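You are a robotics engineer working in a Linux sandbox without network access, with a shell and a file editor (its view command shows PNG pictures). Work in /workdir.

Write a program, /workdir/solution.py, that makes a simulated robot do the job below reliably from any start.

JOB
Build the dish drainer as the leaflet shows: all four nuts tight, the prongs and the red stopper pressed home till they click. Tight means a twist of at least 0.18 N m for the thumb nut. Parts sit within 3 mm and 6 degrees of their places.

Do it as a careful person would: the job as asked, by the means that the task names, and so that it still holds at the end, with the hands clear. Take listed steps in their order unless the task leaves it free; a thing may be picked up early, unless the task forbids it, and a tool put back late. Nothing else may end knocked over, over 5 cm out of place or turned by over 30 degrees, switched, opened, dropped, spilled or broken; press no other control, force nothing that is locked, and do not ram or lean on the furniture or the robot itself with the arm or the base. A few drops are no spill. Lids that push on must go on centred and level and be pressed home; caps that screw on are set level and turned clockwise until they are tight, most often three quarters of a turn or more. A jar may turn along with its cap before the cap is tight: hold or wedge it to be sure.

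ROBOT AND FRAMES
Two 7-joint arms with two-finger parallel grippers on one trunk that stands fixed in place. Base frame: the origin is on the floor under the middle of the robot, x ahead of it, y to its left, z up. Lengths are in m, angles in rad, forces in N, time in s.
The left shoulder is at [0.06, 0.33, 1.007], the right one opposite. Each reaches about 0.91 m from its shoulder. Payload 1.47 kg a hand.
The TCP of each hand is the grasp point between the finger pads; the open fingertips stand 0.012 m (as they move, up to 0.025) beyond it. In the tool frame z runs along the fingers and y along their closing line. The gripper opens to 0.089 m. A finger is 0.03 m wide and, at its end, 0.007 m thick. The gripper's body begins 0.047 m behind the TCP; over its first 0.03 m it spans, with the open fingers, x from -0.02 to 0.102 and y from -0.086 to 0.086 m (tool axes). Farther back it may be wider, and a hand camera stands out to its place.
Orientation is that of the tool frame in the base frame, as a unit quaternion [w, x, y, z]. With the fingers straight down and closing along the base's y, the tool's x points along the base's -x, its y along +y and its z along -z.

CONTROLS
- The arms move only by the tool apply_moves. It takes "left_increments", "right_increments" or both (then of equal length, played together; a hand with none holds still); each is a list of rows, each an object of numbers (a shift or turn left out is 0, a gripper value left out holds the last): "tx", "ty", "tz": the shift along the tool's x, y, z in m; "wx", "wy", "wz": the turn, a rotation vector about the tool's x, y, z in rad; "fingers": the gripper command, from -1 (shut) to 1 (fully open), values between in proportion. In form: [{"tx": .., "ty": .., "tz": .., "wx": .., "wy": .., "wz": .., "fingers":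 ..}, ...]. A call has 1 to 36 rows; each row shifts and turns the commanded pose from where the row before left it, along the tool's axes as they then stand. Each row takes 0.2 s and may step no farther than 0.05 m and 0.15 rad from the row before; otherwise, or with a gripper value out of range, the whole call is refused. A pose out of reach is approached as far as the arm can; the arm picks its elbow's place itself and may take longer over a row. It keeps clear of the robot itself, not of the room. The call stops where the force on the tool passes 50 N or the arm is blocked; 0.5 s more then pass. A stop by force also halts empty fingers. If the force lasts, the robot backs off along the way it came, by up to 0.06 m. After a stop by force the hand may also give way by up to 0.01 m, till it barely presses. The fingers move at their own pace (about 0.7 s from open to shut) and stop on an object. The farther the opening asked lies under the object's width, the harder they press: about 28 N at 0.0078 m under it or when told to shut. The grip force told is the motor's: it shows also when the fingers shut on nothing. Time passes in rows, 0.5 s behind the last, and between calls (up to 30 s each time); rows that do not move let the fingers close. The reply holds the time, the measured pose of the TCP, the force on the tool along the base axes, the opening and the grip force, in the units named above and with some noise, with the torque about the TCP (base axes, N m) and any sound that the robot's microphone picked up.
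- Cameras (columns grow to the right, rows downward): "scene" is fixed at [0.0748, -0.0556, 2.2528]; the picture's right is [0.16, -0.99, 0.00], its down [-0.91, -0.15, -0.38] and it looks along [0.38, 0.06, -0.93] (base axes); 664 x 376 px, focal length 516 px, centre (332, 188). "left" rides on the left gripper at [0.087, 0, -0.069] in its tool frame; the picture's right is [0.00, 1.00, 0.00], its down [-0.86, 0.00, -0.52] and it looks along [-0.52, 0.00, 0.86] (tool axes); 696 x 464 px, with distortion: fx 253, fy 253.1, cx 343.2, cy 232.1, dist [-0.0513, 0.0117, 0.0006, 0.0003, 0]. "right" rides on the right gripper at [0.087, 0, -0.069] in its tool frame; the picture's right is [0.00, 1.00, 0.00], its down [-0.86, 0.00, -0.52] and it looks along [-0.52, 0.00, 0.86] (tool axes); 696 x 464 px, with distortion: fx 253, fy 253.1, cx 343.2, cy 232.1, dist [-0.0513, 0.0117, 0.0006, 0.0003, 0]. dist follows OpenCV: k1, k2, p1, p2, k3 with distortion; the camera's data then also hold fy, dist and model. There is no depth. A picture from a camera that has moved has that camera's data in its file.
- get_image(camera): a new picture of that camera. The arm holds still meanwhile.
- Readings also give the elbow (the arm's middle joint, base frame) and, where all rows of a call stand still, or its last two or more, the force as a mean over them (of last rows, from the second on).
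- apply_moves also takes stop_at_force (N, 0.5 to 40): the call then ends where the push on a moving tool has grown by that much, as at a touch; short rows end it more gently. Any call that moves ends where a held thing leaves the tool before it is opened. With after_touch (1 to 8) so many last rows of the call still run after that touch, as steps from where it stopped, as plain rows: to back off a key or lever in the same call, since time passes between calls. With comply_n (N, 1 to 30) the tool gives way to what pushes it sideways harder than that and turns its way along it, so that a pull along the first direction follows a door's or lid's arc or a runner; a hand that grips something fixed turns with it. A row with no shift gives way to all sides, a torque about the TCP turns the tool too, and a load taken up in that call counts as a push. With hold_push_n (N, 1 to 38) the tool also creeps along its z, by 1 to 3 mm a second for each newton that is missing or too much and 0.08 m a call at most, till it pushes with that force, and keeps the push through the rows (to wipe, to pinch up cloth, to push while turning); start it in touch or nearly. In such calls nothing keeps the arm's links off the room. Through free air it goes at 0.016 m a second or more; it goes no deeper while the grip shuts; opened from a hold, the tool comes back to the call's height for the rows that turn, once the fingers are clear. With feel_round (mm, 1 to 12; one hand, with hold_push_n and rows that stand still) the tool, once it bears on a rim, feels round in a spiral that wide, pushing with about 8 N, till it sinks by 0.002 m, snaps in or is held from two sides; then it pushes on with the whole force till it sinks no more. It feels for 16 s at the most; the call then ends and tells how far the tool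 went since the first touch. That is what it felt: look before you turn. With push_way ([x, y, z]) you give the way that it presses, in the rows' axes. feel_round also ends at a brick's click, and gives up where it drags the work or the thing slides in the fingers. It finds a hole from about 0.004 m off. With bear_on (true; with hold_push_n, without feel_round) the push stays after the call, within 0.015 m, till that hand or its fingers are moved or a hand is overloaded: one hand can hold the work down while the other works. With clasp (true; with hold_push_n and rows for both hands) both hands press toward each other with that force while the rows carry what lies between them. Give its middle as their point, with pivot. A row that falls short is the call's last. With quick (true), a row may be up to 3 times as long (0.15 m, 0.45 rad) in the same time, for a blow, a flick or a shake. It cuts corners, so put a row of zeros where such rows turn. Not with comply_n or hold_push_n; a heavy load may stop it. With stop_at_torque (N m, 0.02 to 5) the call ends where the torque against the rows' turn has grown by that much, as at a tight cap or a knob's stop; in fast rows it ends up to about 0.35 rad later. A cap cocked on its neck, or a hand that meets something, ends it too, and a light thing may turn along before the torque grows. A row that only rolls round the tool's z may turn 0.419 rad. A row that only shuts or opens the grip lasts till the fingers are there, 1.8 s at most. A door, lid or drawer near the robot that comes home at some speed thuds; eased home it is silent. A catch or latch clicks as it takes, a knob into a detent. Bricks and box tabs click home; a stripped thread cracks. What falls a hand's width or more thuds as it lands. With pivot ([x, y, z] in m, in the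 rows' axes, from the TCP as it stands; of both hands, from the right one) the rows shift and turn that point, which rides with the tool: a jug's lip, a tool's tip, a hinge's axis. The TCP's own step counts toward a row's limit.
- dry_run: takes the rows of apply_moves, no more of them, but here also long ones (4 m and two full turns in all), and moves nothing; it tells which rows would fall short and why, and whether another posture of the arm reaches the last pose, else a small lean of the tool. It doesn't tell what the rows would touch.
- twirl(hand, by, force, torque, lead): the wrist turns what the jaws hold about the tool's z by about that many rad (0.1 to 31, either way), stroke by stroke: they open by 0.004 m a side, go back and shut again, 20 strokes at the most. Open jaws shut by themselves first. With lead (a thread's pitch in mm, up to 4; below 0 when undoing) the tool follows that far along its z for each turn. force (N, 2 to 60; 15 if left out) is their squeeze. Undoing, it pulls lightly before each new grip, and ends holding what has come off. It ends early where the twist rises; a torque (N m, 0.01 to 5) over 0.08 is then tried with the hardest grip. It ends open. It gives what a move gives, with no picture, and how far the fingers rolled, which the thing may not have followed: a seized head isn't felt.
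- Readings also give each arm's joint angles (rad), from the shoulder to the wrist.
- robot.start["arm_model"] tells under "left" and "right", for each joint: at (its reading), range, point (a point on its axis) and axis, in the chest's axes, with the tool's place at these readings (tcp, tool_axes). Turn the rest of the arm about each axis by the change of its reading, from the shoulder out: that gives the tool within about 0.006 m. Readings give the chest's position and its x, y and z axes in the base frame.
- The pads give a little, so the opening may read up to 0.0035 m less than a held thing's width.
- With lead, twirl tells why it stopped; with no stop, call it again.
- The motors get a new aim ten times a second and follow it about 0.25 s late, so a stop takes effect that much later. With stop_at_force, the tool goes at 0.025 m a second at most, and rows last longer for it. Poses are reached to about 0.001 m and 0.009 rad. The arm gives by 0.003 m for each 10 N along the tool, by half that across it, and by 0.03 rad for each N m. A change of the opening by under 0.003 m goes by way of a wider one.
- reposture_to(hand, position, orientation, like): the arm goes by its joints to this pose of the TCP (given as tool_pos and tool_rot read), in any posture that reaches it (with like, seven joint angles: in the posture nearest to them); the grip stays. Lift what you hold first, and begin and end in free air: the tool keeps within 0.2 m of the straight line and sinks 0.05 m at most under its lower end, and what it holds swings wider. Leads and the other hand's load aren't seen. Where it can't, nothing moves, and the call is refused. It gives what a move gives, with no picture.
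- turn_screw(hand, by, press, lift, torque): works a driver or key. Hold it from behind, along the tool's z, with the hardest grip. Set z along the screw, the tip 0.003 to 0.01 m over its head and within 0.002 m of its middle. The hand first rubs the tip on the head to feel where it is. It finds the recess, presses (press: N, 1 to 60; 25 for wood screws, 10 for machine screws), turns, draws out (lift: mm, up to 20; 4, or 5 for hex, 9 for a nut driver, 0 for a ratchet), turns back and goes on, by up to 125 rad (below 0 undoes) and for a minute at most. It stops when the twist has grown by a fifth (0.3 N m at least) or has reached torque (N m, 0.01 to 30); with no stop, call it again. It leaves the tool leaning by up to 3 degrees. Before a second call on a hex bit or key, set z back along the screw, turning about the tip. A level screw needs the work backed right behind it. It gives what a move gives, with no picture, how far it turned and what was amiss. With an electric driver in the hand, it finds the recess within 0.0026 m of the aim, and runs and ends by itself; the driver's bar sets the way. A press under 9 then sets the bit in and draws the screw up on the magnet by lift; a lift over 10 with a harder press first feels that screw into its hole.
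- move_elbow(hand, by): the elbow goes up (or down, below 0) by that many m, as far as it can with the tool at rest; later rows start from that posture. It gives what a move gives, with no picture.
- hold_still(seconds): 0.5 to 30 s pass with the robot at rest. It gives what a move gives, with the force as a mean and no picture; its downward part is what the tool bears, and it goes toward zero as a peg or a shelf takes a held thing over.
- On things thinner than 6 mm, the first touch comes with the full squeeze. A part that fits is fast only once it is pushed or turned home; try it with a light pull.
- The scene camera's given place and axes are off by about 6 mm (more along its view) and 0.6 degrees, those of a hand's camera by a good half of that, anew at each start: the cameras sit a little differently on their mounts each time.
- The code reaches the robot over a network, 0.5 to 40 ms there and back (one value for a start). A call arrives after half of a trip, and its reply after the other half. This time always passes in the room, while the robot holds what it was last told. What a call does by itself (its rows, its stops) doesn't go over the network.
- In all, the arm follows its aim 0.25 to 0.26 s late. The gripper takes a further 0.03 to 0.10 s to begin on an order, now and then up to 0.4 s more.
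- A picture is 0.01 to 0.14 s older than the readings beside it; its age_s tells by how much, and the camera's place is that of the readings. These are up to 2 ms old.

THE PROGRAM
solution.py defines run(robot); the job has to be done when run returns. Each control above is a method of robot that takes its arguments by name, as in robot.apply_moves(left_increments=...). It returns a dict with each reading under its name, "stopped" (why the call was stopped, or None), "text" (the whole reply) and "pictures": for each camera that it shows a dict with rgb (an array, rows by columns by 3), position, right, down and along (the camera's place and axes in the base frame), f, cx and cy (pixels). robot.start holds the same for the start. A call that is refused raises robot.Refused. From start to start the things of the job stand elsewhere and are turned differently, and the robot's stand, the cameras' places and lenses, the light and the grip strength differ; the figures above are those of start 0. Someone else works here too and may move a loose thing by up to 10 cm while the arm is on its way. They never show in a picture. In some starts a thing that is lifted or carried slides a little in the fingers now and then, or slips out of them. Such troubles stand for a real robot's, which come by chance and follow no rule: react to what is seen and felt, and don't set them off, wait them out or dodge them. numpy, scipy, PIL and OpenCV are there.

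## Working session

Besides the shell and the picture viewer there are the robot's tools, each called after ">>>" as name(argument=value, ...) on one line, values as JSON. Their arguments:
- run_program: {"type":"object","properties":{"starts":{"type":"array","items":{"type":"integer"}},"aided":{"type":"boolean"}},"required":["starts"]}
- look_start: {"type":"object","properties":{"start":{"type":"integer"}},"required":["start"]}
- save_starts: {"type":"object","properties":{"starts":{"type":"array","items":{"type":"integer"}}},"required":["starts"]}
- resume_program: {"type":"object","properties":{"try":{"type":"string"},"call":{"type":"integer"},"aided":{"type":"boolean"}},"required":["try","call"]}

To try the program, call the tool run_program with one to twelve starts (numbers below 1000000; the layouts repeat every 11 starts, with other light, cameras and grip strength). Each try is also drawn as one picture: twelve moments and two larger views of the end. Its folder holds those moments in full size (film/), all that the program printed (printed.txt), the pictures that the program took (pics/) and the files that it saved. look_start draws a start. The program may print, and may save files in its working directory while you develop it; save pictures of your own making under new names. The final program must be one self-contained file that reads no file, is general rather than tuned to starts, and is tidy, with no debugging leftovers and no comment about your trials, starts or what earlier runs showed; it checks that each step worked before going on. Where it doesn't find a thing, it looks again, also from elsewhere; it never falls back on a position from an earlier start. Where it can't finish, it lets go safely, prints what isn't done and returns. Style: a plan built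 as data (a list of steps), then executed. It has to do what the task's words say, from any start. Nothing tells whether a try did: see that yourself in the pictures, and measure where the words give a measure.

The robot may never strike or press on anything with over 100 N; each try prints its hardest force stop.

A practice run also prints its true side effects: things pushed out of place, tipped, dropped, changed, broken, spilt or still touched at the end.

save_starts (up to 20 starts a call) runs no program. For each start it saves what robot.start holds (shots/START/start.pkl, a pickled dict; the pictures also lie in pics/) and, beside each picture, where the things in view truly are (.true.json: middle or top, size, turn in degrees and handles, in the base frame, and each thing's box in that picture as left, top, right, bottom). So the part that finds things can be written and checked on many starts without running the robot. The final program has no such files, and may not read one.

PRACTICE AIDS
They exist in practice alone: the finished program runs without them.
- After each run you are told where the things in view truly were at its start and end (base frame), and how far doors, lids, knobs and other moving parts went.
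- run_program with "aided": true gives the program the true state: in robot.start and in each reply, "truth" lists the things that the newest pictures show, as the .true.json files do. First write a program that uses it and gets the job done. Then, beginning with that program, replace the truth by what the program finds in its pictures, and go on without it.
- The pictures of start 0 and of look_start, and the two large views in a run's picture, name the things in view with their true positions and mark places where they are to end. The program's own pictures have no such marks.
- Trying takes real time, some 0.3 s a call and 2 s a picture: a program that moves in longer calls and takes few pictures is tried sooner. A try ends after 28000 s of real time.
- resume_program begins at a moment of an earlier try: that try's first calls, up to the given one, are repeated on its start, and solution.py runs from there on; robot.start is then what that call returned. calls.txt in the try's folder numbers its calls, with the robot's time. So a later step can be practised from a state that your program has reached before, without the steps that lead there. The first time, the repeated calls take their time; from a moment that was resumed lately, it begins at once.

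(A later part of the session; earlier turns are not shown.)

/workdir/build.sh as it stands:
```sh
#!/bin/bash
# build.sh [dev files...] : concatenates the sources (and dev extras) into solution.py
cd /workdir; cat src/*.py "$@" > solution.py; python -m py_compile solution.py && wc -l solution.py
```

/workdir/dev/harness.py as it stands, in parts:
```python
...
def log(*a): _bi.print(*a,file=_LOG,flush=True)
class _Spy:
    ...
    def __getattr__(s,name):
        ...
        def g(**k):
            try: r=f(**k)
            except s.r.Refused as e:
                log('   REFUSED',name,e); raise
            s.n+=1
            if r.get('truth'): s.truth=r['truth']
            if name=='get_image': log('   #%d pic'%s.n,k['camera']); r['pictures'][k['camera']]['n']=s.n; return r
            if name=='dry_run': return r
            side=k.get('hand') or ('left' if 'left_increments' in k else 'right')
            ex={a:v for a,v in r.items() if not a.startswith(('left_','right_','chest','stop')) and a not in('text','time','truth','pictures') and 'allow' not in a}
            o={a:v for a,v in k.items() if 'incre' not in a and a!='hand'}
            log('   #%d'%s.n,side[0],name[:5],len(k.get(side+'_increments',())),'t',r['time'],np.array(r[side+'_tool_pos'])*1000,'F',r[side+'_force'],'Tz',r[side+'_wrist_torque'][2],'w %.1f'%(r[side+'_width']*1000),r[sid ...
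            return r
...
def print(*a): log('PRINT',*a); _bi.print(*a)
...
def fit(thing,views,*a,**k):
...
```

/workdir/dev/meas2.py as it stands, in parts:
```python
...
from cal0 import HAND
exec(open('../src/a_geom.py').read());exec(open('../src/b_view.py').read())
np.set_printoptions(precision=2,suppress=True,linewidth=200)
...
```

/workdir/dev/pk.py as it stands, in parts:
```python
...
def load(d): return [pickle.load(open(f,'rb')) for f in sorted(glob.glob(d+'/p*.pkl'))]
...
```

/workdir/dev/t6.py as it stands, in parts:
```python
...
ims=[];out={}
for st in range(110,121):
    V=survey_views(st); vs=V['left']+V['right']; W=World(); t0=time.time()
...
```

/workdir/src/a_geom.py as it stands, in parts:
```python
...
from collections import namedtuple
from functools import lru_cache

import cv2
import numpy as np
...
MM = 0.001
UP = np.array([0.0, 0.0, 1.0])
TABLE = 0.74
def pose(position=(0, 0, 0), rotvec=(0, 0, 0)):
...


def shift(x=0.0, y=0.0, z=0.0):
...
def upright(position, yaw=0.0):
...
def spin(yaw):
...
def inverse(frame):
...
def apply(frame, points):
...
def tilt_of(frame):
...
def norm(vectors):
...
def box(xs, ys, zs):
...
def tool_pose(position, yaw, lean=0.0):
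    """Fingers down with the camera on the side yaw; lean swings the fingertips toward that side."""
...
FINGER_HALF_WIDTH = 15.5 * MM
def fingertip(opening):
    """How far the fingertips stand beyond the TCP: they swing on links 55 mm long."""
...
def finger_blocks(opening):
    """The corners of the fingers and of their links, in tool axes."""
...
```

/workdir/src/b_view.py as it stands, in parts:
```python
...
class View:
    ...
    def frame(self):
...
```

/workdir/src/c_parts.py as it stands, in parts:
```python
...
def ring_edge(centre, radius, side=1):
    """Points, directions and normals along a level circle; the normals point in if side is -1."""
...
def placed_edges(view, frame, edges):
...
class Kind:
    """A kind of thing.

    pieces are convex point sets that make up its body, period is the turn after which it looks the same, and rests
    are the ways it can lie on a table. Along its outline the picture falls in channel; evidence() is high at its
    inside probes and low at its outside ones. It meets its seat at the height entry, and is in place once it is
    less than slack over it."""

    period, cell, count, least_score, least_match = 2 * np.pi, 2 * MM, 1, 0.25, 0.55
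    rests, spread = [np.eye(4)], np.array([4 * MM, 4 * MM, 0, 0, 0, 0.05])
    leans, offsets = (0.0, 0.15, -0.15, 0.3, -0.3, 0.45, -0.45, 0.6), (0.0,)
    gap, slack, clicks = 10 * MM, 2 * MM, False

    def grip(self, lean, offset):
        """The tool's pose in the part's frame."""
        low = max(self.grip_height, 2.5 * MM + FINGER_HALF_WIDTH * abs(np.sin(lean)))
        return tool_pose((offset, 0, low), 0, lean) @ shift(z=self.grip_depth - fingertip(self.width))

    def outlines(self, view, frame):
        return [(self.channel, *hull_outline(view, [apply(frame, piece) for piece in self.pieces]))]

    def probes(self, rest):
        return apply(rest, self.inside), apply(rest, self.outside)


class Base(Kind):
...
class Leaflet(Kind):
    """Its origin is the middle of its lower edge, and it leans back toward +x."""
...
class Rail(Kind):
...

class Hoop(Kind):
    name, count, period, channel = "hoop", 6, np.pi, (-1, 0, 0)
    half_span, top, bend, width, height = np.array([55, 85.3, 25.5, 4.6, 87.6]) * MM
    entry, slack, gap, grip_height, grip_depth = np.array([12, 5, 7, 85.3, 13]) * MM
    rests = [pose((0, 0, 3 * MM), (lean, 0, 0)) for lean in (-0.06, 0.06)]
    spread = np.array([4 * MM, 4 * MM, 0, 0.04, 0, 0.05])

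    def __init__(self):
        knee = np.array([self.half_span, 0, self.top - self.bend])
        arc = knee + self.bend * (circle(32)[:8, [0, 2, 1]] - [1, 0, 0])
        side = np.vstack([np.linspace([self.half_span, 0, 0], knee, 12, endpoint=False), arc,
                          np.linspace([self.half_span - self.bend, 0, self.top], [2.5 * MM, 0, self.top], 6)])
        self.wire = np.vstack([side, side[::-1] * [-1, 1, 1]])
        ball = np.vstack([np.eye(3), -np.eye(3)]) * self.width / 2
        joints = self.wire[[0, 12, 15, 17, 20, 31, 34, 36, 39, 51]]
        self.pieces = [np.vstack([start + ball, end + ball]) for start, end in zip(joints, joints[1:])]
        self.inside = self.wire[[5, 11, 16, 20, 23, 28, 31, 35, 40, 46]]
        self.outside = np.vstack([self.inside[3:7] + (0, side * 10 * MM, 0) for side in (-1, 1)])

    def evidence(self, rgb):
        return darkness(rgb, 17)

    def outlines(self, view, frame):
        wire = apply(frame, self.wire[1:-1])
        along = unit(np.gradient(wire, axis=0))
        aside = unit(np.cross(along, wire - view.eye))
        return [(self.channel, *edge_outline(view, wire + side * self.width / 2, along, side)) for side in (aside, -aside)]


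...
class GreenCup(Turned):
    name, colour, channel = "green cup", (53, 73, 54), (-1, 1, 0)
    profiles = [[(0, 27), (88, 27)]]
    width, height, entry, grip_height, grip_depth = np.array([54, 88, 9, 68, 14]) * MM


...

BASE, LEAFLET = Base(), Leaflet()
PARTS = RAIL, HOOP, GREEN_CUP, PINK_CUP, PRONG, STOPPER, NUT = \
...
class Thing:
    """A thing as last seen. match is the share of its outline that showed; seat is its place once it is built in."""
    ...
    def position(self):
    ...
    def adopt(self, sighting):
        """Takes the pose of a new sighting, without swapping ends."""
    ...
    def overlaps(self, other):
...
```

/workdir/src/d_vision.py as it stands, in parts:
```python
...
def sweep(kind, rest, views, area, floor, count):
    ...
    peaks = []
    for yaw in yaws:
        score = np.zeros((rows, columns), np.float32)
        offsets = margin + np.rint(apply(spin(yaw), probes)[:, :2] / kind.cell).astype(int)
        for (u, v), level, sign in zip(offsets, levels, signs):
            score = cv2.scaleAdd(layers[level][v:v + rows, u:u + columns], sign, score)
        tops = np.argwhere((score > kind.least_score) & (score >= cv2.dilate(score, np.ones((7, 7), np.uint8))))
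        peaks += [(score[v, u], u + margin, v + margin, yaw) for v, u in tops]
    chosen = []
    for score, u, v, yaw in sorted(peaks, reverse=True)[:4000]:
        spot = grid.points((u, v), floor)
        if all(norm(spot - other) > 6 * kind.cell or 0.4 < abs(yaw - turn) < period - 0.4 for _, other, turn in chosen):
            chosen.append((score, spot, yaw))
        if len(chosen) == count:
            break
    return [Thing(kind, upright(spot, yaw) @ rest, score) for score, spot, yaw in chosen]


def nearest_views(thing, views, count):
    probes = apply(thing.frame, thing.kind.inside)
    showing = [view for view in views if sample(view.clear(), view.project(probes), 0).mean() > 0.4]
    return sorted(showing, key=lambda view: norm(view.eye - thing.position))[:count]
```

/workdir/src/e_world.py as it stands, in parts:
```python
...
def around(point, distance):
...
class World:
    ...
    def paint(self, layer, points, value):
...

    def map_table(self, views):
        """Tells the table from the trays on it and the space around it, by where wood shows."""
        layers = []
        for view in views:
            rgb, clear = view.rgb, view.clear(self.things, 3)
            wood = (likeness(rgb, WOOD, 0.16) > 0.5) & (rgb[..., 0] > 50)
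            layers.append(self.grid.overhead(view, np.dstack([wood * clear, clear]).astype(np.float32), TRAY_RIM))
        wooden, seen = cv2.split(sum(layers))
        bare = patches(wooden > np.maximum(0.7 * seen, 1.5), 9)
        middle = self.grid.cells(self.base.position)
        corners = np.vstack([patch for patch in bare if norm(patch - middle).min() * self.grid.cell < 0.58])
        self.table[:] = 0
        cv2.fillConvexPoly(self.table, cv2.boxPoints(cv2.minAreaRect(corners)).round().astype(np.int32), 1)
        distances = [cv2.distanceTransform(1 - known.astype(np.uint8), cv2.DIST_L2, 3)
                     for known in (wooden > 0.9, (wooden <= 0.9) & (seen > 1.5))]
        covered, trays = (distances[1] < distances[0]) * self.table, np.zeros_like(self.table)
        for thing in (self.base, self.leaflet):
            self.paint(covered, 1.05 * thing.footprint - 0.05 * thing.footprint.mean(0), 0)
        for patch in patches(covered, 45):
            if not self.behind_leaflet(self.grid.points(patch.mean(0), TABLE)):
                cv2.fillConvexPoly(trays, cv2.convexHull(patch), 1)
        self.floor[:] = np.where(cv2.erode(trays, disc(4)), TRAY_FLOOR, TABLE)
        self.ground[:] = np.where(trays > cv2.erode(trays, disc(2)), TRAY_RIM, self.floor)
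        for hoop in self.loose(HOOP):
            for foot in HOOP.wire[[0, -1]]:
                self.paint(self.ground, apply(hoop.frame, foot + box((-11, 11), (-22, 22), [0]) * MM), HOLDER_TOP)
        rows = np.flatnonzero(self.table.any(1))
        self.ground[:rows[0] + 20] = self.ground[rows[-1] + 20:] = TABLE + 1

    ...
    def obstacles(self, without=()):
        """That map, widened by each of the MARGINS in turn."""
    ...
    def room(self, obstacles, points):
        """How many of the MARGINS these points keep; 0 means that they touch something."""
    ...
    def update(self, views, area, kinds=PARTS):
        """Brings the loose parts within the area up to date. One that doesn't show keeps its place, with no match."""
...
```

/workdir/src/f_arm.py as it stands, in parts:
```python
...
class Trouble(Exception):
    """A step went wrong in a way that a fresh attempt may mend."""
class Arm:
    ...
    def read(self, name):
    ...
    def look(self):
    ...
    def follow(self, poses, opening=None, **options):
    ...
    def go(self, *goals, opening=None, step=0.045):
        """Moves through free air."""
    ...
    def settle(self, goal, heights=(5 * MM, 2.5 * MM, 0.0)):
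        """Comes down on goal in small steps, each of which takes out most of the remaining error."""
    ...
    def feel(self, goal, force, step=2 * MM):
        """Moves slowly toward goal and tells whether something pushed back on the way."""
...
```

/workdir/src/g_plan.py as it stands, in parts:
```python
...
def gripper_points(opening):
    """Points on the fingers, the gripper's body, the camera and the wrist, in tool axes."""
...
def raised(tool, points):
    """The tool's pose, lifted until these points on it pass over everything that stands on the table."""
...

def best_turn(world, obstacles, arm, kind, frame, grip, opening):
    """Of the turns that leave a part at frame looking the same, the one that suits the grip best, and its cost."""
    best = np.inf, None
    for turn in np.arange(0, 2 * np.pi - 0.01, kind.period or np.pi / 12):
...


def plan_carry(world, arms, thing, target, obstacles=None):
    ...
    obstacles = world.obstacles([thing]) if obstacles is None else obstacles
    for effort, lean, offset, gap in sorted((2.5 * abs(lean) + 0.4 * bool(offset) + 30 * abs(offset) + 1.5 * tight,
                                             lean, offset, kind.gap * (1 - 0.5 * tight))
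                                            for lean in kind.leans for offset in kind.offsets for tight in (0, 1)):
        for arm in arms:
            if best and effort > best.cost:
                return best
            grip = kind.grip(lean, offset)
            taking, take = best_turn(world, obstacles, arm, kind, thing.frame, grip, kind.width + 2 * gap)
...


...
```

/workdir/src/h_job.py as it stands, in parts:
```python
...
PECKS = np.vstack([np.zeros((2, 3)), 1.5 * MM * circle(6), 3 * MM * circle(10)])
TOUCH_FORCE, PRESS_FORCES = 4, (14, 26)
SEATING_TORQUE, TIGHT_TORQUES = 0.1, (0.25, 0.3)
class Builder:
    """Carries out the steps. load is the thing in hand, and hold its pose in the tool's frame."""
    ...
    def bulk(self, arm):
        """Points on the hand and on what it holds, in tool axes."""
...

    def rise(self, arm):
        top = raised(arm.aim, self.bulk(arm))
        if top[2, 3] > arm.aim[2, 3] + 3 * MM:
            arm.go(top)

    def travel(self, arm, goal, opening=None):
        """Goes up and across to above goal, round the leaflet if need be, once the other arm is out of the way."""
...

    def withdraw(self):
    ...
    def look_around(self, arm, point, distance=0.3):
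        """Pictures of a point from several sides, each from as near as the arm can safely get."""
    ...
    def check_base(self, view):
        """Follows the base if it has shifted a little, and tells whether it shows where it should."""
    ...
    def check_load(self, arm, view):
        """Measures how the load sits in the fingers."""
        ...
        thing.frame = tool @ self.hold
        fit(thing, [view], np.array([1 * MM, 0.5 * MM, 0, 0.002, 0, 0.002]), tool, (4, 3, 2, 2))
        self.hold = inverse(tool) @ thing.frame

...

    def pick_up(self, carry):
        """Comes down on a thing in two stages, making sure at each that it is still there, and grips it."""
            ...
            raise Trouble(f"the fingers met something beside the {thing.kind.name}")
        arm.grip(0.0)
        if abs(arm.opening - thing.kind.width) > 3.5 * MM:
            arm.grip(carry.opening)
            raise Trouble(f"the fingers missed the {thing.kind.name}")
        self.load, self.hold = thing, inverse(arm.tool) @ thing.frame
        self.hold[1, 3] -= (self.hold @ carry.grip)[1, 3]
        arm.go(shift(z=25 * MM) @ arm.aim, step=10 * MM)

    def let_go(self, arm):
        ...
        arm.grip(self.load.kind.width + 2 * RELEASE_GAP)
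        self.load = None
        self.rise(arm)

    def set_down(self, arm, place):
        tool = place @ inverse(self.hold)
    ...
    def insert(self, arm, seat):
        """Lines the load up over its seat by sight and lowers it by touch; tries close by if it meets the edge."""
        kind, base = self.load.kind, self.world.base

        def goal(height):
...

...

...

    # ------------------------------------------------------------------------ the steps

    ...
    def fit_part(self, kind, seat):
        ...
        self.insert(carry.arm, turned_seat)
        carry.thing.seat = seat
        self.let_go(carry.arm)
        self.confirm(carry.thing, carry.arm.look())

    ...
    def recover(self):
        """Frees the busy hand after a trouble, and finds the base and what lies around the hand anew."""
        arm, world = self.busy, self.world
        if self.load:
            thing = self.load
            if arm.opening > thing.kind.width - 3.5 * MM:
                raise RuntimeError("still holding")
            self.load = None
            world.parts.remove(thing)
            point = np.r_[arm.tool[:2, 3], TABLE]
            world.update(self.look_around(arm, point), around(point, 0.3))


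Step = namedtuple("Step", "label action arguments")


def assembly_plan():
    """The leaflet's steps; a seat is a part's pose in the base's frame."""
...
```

View /workdir/tmp/a.png

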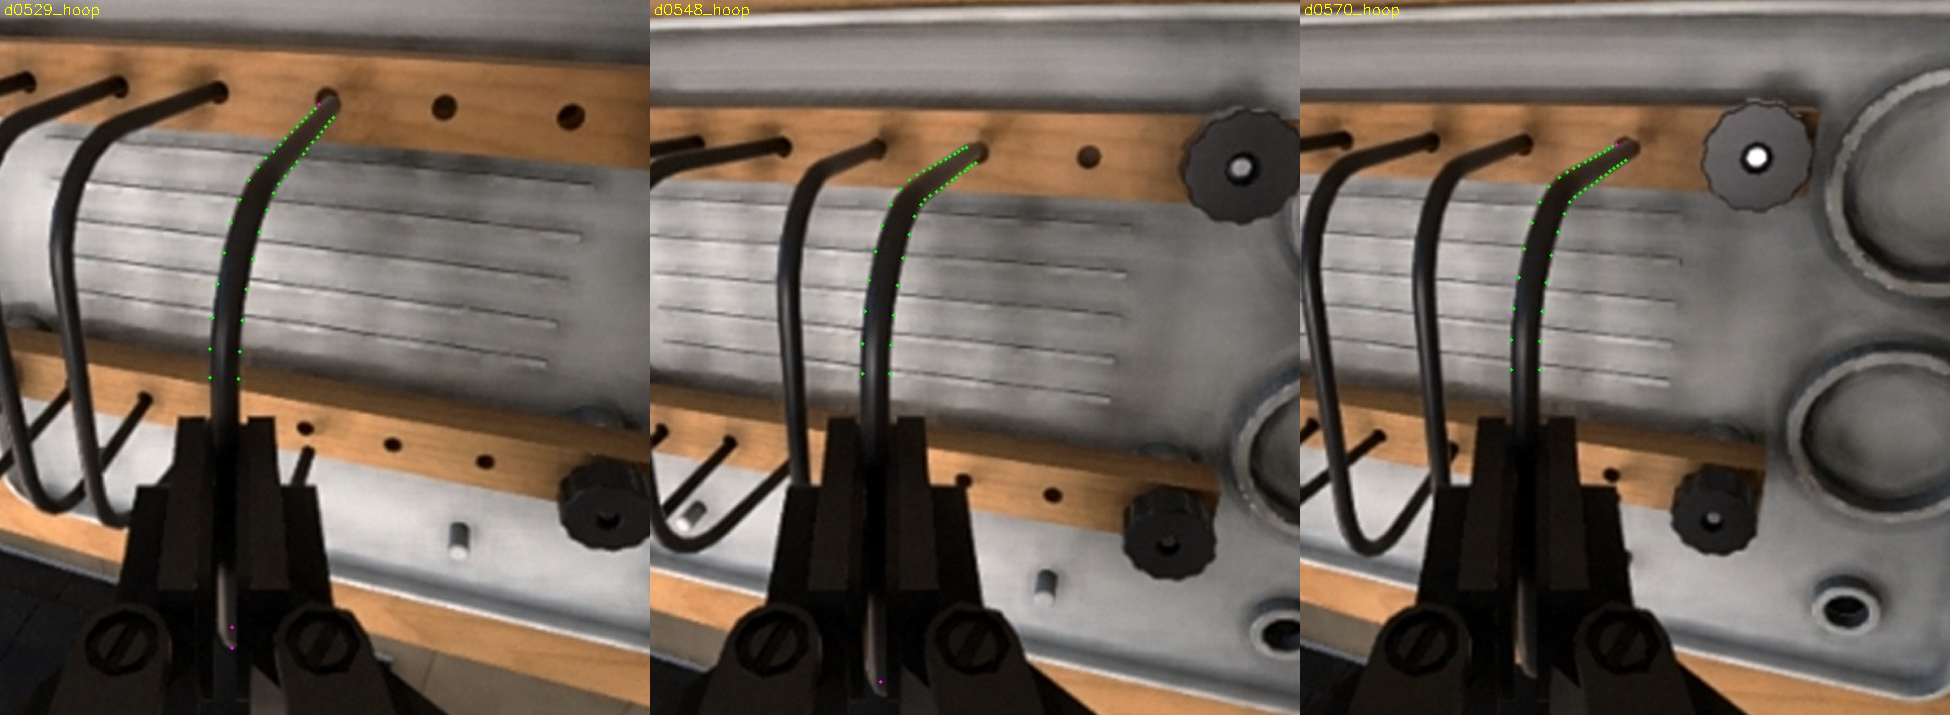

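```bash
cd /workdir; git init -q 2>/dev/null; printf 'runs\nshots\ntmp\npics\nstart0\n__pycache__\n*.pkl\n' > .gitignore; git add -A >/dev/null 2>&1; git -c user.name=x -c user.email=x@x commit -qm base; cat > dev/ed.py <<'E'
def sub(path,old,new,count=1):
    path='/workdir/'+path; s=open(path).read()
    assert s.count(old)>=1,('missing',path,old[:70])
    assert count==0 or s.count(old)==count,('ambiguous',path,old[:70],s.count(old))
    open(path,'w').write(s.replace(old,new))
def between(path,start,end,new):
    path='/workdir/'+path; s=open(path).read()
    assert s.count(start)==1,('start',path,start,s.count(start))
    i=s.index(start); j=s.index(end,i+1) if end else len(s)
    open(path,'w').write(s[:i]+new+s[j:])
E
python - <<'E'
import sys; sys.path.insert(0,'dev')
from ed import *
P='src/c_parts.py'
between(P,"    leans, offsets = (0.0, 0.15","    def outlines(self, view, frame):\n        return [(self.channel, *hull",'''    leans, banks, offsets = (0.0, 0.15, -0.15, 0.3, -0.3, 0.45, -0.45, 0.6), (0.0,), (0.0,)
    gap, slack, presses, clicks = 10 * MM, 3 * MM, (14, 26), False
    play = np.array([1.5 * MM, 0.7 * MM, 1 * MM, 0.005, 0.01, 0.003])

    def grip(self, lean, bank, offset):
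        """The tool's pose in the part's frame."""
        low = max(self.grip_height, 2.5 * MM + FINGER_HALF_WIDTH * abs(np.sin(lean)))
        tips = pose((offset, 0, low), (bank, 0, 0)) @ tool_pose((0, 0, 0), 0, lean)
        return tips @ shift(z=self.grip_depth - fingertip(self.width))

''')
sub(P,"np.array([12, 5, 7, 85.3, 13]) * MM\n","np.array([13, 4, 7, 85.3, 12]) * MM\n    leans, banks, presses = (0.0, 0.15, -0.15, 0.3, 0.45, 0.6), (0.3, -0.3), ()\n    play = np.array([1.5 * MM, 0.7 * MM, 1 * MM, 0.02, 0.01, 0.003])\n")
sub(P,'''class Hoop(Kind):''','''class Sockets(Kind):
    """The holes for the hoops in both rails, in the base's frame."""

    name, spread = "sockets", np.array([1 * MM, 1 * MM, 0, 0, 0, 0.005])

    def __init__(self):
        rails = Base.studs.reshape(2, 2, 2).mean(1)
        centres = box(rails[0, 0] + Rail.holes, rails[:, 1], [Base.post_top + Rail.height])
        self.edges = np.hstack([ring_edge(centre, 3.3 * MM) for centre in centres])

    def outlines(self, view, frame):
        return [((-1, 0, 0), *placed_edges(view, frame, self.edges))]


class Hoop(Kind):''')
sub(P,"BASE, LEAFLET = Base(), Leaflet()","BASE, LEAFLET, SOCKETS = Base(), Leaflet(), Sockets()")
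sub(P,"    width, height, entry, grip_height, grip_depth = np.array([54, 88, 9, 68, 14]) * MM","    width, height, entry, slack, grip_height, grip_depth = np.array([54, 88, 9, 4, 68, 14]) * MM")

P='src/d_vision.py'
between(P,"    chosen = []\n","def nearest_views",'''    chosen = []
    for score, u, v, yaw in sorted(peaks, reverse=True)[:1500]:
        thing = Thing(kind, upright(grid.points((u, v), floor), yaw) @ rest, score)
        if all(norm(thing.position - other.position) > 6 * kind.cell or 0.4 < abs(yaw - turn) < period - 0.4
               for other, turn in chosen) and sum(thing.overlaps(other) for other, _ in chosen) < 2:
            chosen.append((thing, yaw))
        if len(chosen) == count:
            break
    return [thing for thing, _ in chosen]


''')

P='src/g_plan.py'
between(P,"    for effort, lean, offset, gap in sorted","        for arm in arms:",'''    for effort, gap, *shape in sorted((2.5 * abs(lean) + 0.4 * bool(offset) + 30 * abs(offset) + 1.5 * tight,
                                       kind.gap * (1 - 0.5 * tight), lean, bank, offset)
                                      for lean, bank, offset, tight in product(kind.leans, kind.banks, kind.offsets, (0, 1))):
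''')
sub(P,"kind.grip(lean, offset)","kind.grip(*shape)")
sub(P,'''def best_turn(''','''def backed_off(tool, height):
    """The tool's pose, lifted by height in the plane of the finger pads."""
    way = UP - tool[2, 1] * tool[:3, 1]
    return shift(*height * way / way[2]) @ tool


def best_turn(''')
sub('src/a_geom.py',"from functools import lru_cache\n","from functools import lru_cache\nfrom itertools import product\n")

P='src/h_job.py'
sub(P,"TOUCH_FORCE, PRESS_FORCES = 4, (14, 26)","TOUCH_FORCE, WEDGE_TORQUE = 4, 0.18")
sub(P,"np.array([1 * MM, 0.5 * MM, 0, 0.002, 0, 0.002]), tool, (4, 3, 2, 2))","thing.kind.play, tool @ shift(z=0.012), (6, 4, 3, 2, 2))")
between(P,"    def pick_up(","        arm.grip(0.0)\n        if abs(arm.opening - thing",'''    def relocate(self, arm, thing, view):
        """Makes sure that a loose thing is still where it was, and looks for it if it isn't."""
        world, before = self.world, thing.position.copy()
        sighting = fit(Thing(thing.kind, thing.frame), [view], 0.4 * thing.kind.spread)
        if sighting.match > thing.kind.least_match:
            thing.adopt(sighting)
            return
        world.parts.remove(thing)
        world.update(self.look_around(arm, before), around(before, 0.25))
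        raise Trouble(f"the {thing.kind.name} isn't where it was")

    def pick_up(self, carry):
        """Comes down on a thing in two stages, making sure at each that it is still there, and grips it."""
        arm, thing, world = carry.arm, carry.thing, self.world
        planned, points = thing.position.copy(), gripper_points(carry.opening)
        self.travel(arm, backed_off(thing.frame @ carry.grip, 30 * MM), carry.opening)
        view = arm.look()
        world.update([view], around(planned, 0.13))
        self.relocate(arm, thing, view)
        tool = thing.frame @ carry.grip
        if norm(thing.position - planned) > 8 * MM or not world.room(world.obstacles([thing]), apply(tool, points)):
            raise Trouble(f"the {thing.kind.name} isn't where it was")
        over = np.vstack(thing.pieces)[:, 2].max() + 8 * MM - apply(tool, points)[:, 2].min()
        arm.go(backed_off(tool, over))
        self.relocate(arm, thing, arm.look())
        tool = thing.frame @ carry.grip
        arm.settle(backed_off(tool, over - 4 * MM), [0])
        if arm.feel(backed_off(arm.aim, tool[2, 3] - arm.tool[2, 3]), TOUCH_FORCE + 1, 4 * MM) \\
                and arm.tool[2, 3] > tool[2, 3] + 3 * MM:
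            for finger in finger_blocks(carry.opening)[:2]:
                world.note_bump(apply(arm.tool, finger[:4]))
            raise Trouble(f"the fingers met something beside the {thing.kind.name}")
''')
sub(P,'''        self.load = None
        self.rise(arm)

    def set_down''','''        self.load = None
        self.rise(arm)

    def set_down''')
between(P,"    def rise(","    def travel(",'''    def rise(self, arm):
        lift = raised(arm.aim, self.bulk(arm))[2, 3] - arm.aim[2, 3]
        if lift > 3 * MM:
            arm.go(shift(z=lift) @ arm.aim if self.load else backed_off(arm.aim, lift))

''')
between(P,"        kind, base = self.load.kind, self.world.base\n","    # ------------------------------------------------------------------------ the steps",'''        kind, world = self.load.kind, self.world
        mount = Thing(SOCKETS, world.base.frame)

        def goal(height):
            return mount.frame @ shift(z=height) @ seat @ inverse(self.hold)

        def height():
            return (inverse(mount.frame @ seat) @ arm.tool @ self.hold)[2, 3]

        def line_up():
            view = arm.look()
            self.check_load(arm, view)
            found = self.check_base(view)
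            mount.frame = world.base.frame
            if kind is HOOP:
                fit(mount, [view], reaches=(3, 2, 2), hidden_by=[thing for thing in world.parts if thing.kind is HOOP])
            return found

        self.travel(arm, goal(0))
        if not line_up():
            raise Trouble("the base isn't where it was")
        arm.sounds = ""
        for number, offset in enumerate(PECKS):
            if number % 4 == 1 or number == 0:
                arm.go(goal(kind.entry + 11 * MM))
                line_up()
            arm.settle(shift(*offset) @ goal(kind.entry + 3 * MM))
            if not arm.feel(shift(z=-height() - 8 * MM) @ arm.aim, TOUCH_FORCE):
                raise Trouble(f"the {kind.name} met nothing at its place")
            for force in kind.presses:
                if height() < kind.entry - 2.5 * MM and (height() > kind.slack or kind.clicks and not arm.clicked):
                    arm.feel(shift(z=-height() - 10 * MM) @ arm.aim, force, 1.5 * MM)
            if arm.clicked if kind.clicks else height() < kind.slack:
                return
        raise Trouble(f"the {kind.name} wouldn't go into its place")

    def wedge(self, arm):
        """Turns a seated hoop until its legs bear on opposite sides of their wide holes, so that it can't lean."""
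        centre = shift(*(arm.tool @ self.hold)[:3, 3])
        arm.follow([centre @ spin(angle) @ inverse(centre) @ arm.aim for angle in np.arange(1, 13) * 0.005],
                   stop_at_torque=WEDGE_TORQUE)

''')
sub(P,"        carry.thing.seat = seat\n","        if kind is HOOP:\n            self.wedge(carry.arm)\n        carry.thing.seat = seat\n")
between(P,"        arm, world = self.busy, self.world\n        if self.load:","Step = namedtuple",'''        arm, world = self.busy, self.world
        self.rise(arm)
        if self.load:
            thing = self.load
            if arm.opening > thing.kind.width - 3.5 * MM:
                self.set_down(arm, self.origin)
                return
            self.load = None
            world.parts.remove(thing)
            for point in (self.origin[:3, 3], np.r_[arm.tool[:2, 3], TABLE]):
                world.update(self.look_around(arm, point), around(point, 0.3))


''')
sub(P,"        self.load, self.hold = thing, inverse(arm.tool) @ thing.frame\n","        self.load, self.hold, self.origin = thing, inverse(arm.tool) @ thing.frame, thing.frame\n")
sub('src/e_world.py',"    def map_table(",'''    def note_bump(self, points):
        """Raises the ground under points that have met something unseen."""
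        layer = np.zeros_like(self.ground)
        self.paint(layer, points, points[:, 2].min())
        self.ground = np.maximum(self.ground, layer)

    def map_table(''')

H='dev/harness.py'
sub(H,"""r['pictures'][k['camera']]['n']=s.n; return r""","""r['pictures'][k['camera']]['n']=s.n; return r""")
open('/workdir/dev/harness.py','a').write('''
_NAMES={'rail':'rail','hoop':'hoop','nut':'nut','green cup':'cup','pink cup':'cup','prong':'prong','stopper':'stopper'}
def _inhand(B,r,arm,*a):
    t=B.load; c=apply(t.frame,[0,0,t.kind.height/2])
    ts=[x for x in SPY.truth or [] if _NAMES[t.kind.name] in x['name'] and 'centre' in x and norm(c-x['centre'])<0.05]
    if ts: log('  inhand',t.kind.name,'err(tool)',(np.array(ts[0]['centre'])-c)@arm.tool[:3,:3]*1000,'tilt',ts[0]['tilt'],'est %.1f'%np.degrees(tilt_of(t.frame)))
_cl=Builder.check_load
def _g(B,arm,*a):
    r=_cl(B,arm,*a); _inhand(B,r,arm); return r
Builder.check_load=_g
''')
E
cat > dev/goon.py <<'E'

def _run(robot):
    B=Builder(robot); bad=0
    for step in assembly_plan():
        for n in range(4):
            try:
                step.action(B,*step.arguments); break
            except Trouble as trouble:
                print(f"#{robot.n} {step.label}: {trouble}")
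                if 'no loose' in str(trouble) or 'no nut' in str(trouble): n=3; break
                try: B.recover()
                except Trouble as t: print('recover',t); B.recover()
        if n==3:
            print('Not done',step.label); bad+=1
            if 'rail' in step.label or 'finding' in step.label or bad>3: return
    B.withdraw()
    robot.get_image(camera='scene'); W=B.world
    log('  FINAL',[(t['name'][-4:],(apply(inverse(W.base.frame),t['centre'])*1000).round().astype(int).tolist(),t['tilt']) for t in SPY.truth or [] if 'centre' in t])
E
./build.sh dev/harness.py dev/goon.py; cat dev/t6.py; sed -i 's/^for st in/for st in/' dev/t6.py; (time timeout 550 python dev/t6.py) 2>&1 | cut -c1-250 | tail -30
```

```text
1581 solution.py
from env import *
ims=[];out={}
for st in range(110,121):
    V=survey_views(st); vs=V['left']+V['right']; W=World(); t0=time.time()
    W.base=fit(Thing(BASE,true_base(st)),vs); W.leaflet=fit(sweep(LEAFLET,np.eye(4),vs,WORK_AREA,TABLE,1)[0],vs)
    W.update(vs,WORK_AREA,[RAIL]); W.map_table(vs); W.parts=[]; W.update(vs,WORK_AREA); W.map_table(vs)
    print(st,len(W.parts),(W.leaflet.position*1000).round(),' '.join('%s(%d,%d,%d)'%(t.kind.name[0],*t.position[:2]*1000,W.floor_at(t.position)*1000-739.5) for t in W.parts if t.kind in(PRONG,STOPPER,NUT)),round(time.time()-t0))
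    H=W.heights(); m=cv2.applyColorMap(np.clip(np.sqrt(np.maximum(H-TABLE,0)/0.3)*255,0,255).astype(np.uint8),cv2.COLORMAP_TURBO)[...,::-1].copy(); m[W.table==0]//=2
    ims.append(m.transpose(1,0,2)[::-1,::-1][80:530,40:-40])
    out[st]=(W.table,W.floor,W.ground,W.base.frame,W.leaflet.frame,[(PARTS.index(t.kind),t.frame) for t in W.parts])
mont(ims,4,'tmp/m.png',0.55,range(11)); pickle.dump(out,open('dev/worlds.pkl','wb'))
110 18 [813. -36. 740.] p(507,532,0) p(420,335,0) p(643,432,4) s(398,-374,0) n(575,149,0) n(512,131,0) n(453,157,0) n(883,334,0) 19
111 18 [865.  11. 740.] p(637,344,4) p(485,-65,0) p(816,134,0) s(575,-415,4) n(502,397,0) n(572,268,4) n(520,283,4) n(832,336,0) 17
112 18 [785.  94. 740.] p(601,544,0) p(463,570,0) p(368,266,0) s(364,-77,0) n(467,467,4) n(804,436,0) n(739,289,0) n(518,491,4) 15
113 18 [736. -22. 740.] p(776,278,0) p(628,300,4) p(465,486,0) s(328,-536,0) n(662,397,0) n(367,312,4) n(524,472,0) n(500,385,4) 18
114 18 [865. -34. 740.] p(847,317,0) p(460,382,0) p(666,552,0) s(645,-465,0) n(653,377,4) n(558,374,4) n(468,266,0) n(671,433,4) 18
115 18 [782.  72. 740.] p(764,438,0) p(473,588,0) p(590,402,4) s(714,-293,0) n(768,349,0) n(664,403,4) n(527,591,0) n(629,454,4) 15
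116 18 [838.   9. 740.] p(705,362,4) p(627,322,4) p(432,442,0) s(767,-475,0) n(477,337,4) n(807,345,0) n(639,462,0) n(490,388,4) 18
117 18 [625.  34. 740.] p(424,494,4) p(282,483,4) p(218,353,0) s(227,-234,0) n(675,434,0) n(363,412,4) n(265,581,0) n(209,204,0) 16
118 18 [786.  -5. 740.] p(743,435,0) p(569,485,4) p(407,410,4) s(507,-282,4) n(504,444,4) n(417,161,0) n(376,330,0) n(596,575,0) 17
119 18 [869.  13. 740.] p(518,570,0) p(463,288,0) p(685,526,0) s(687,-450,0) n(502,215,0) n(676,437,4) n(460,421,0) n(497,113,0) 11
120 18 [824.  72. 740.] p(841,325,0) p(518,535,0) p(614,430,4) s(862,-239,0) n(679,376,4) n(471,246,4) n(678,428,4) n(626,512,0) 12

real	3m1.207s
user	3m16.104s
sys	0m14.366sbash: git: command not found
```

```bash
cd /workdir; rm -f .gitignore; mkdir -p bak; cp -r src bak/src_$(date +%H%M)
```

```text
(no output)
```

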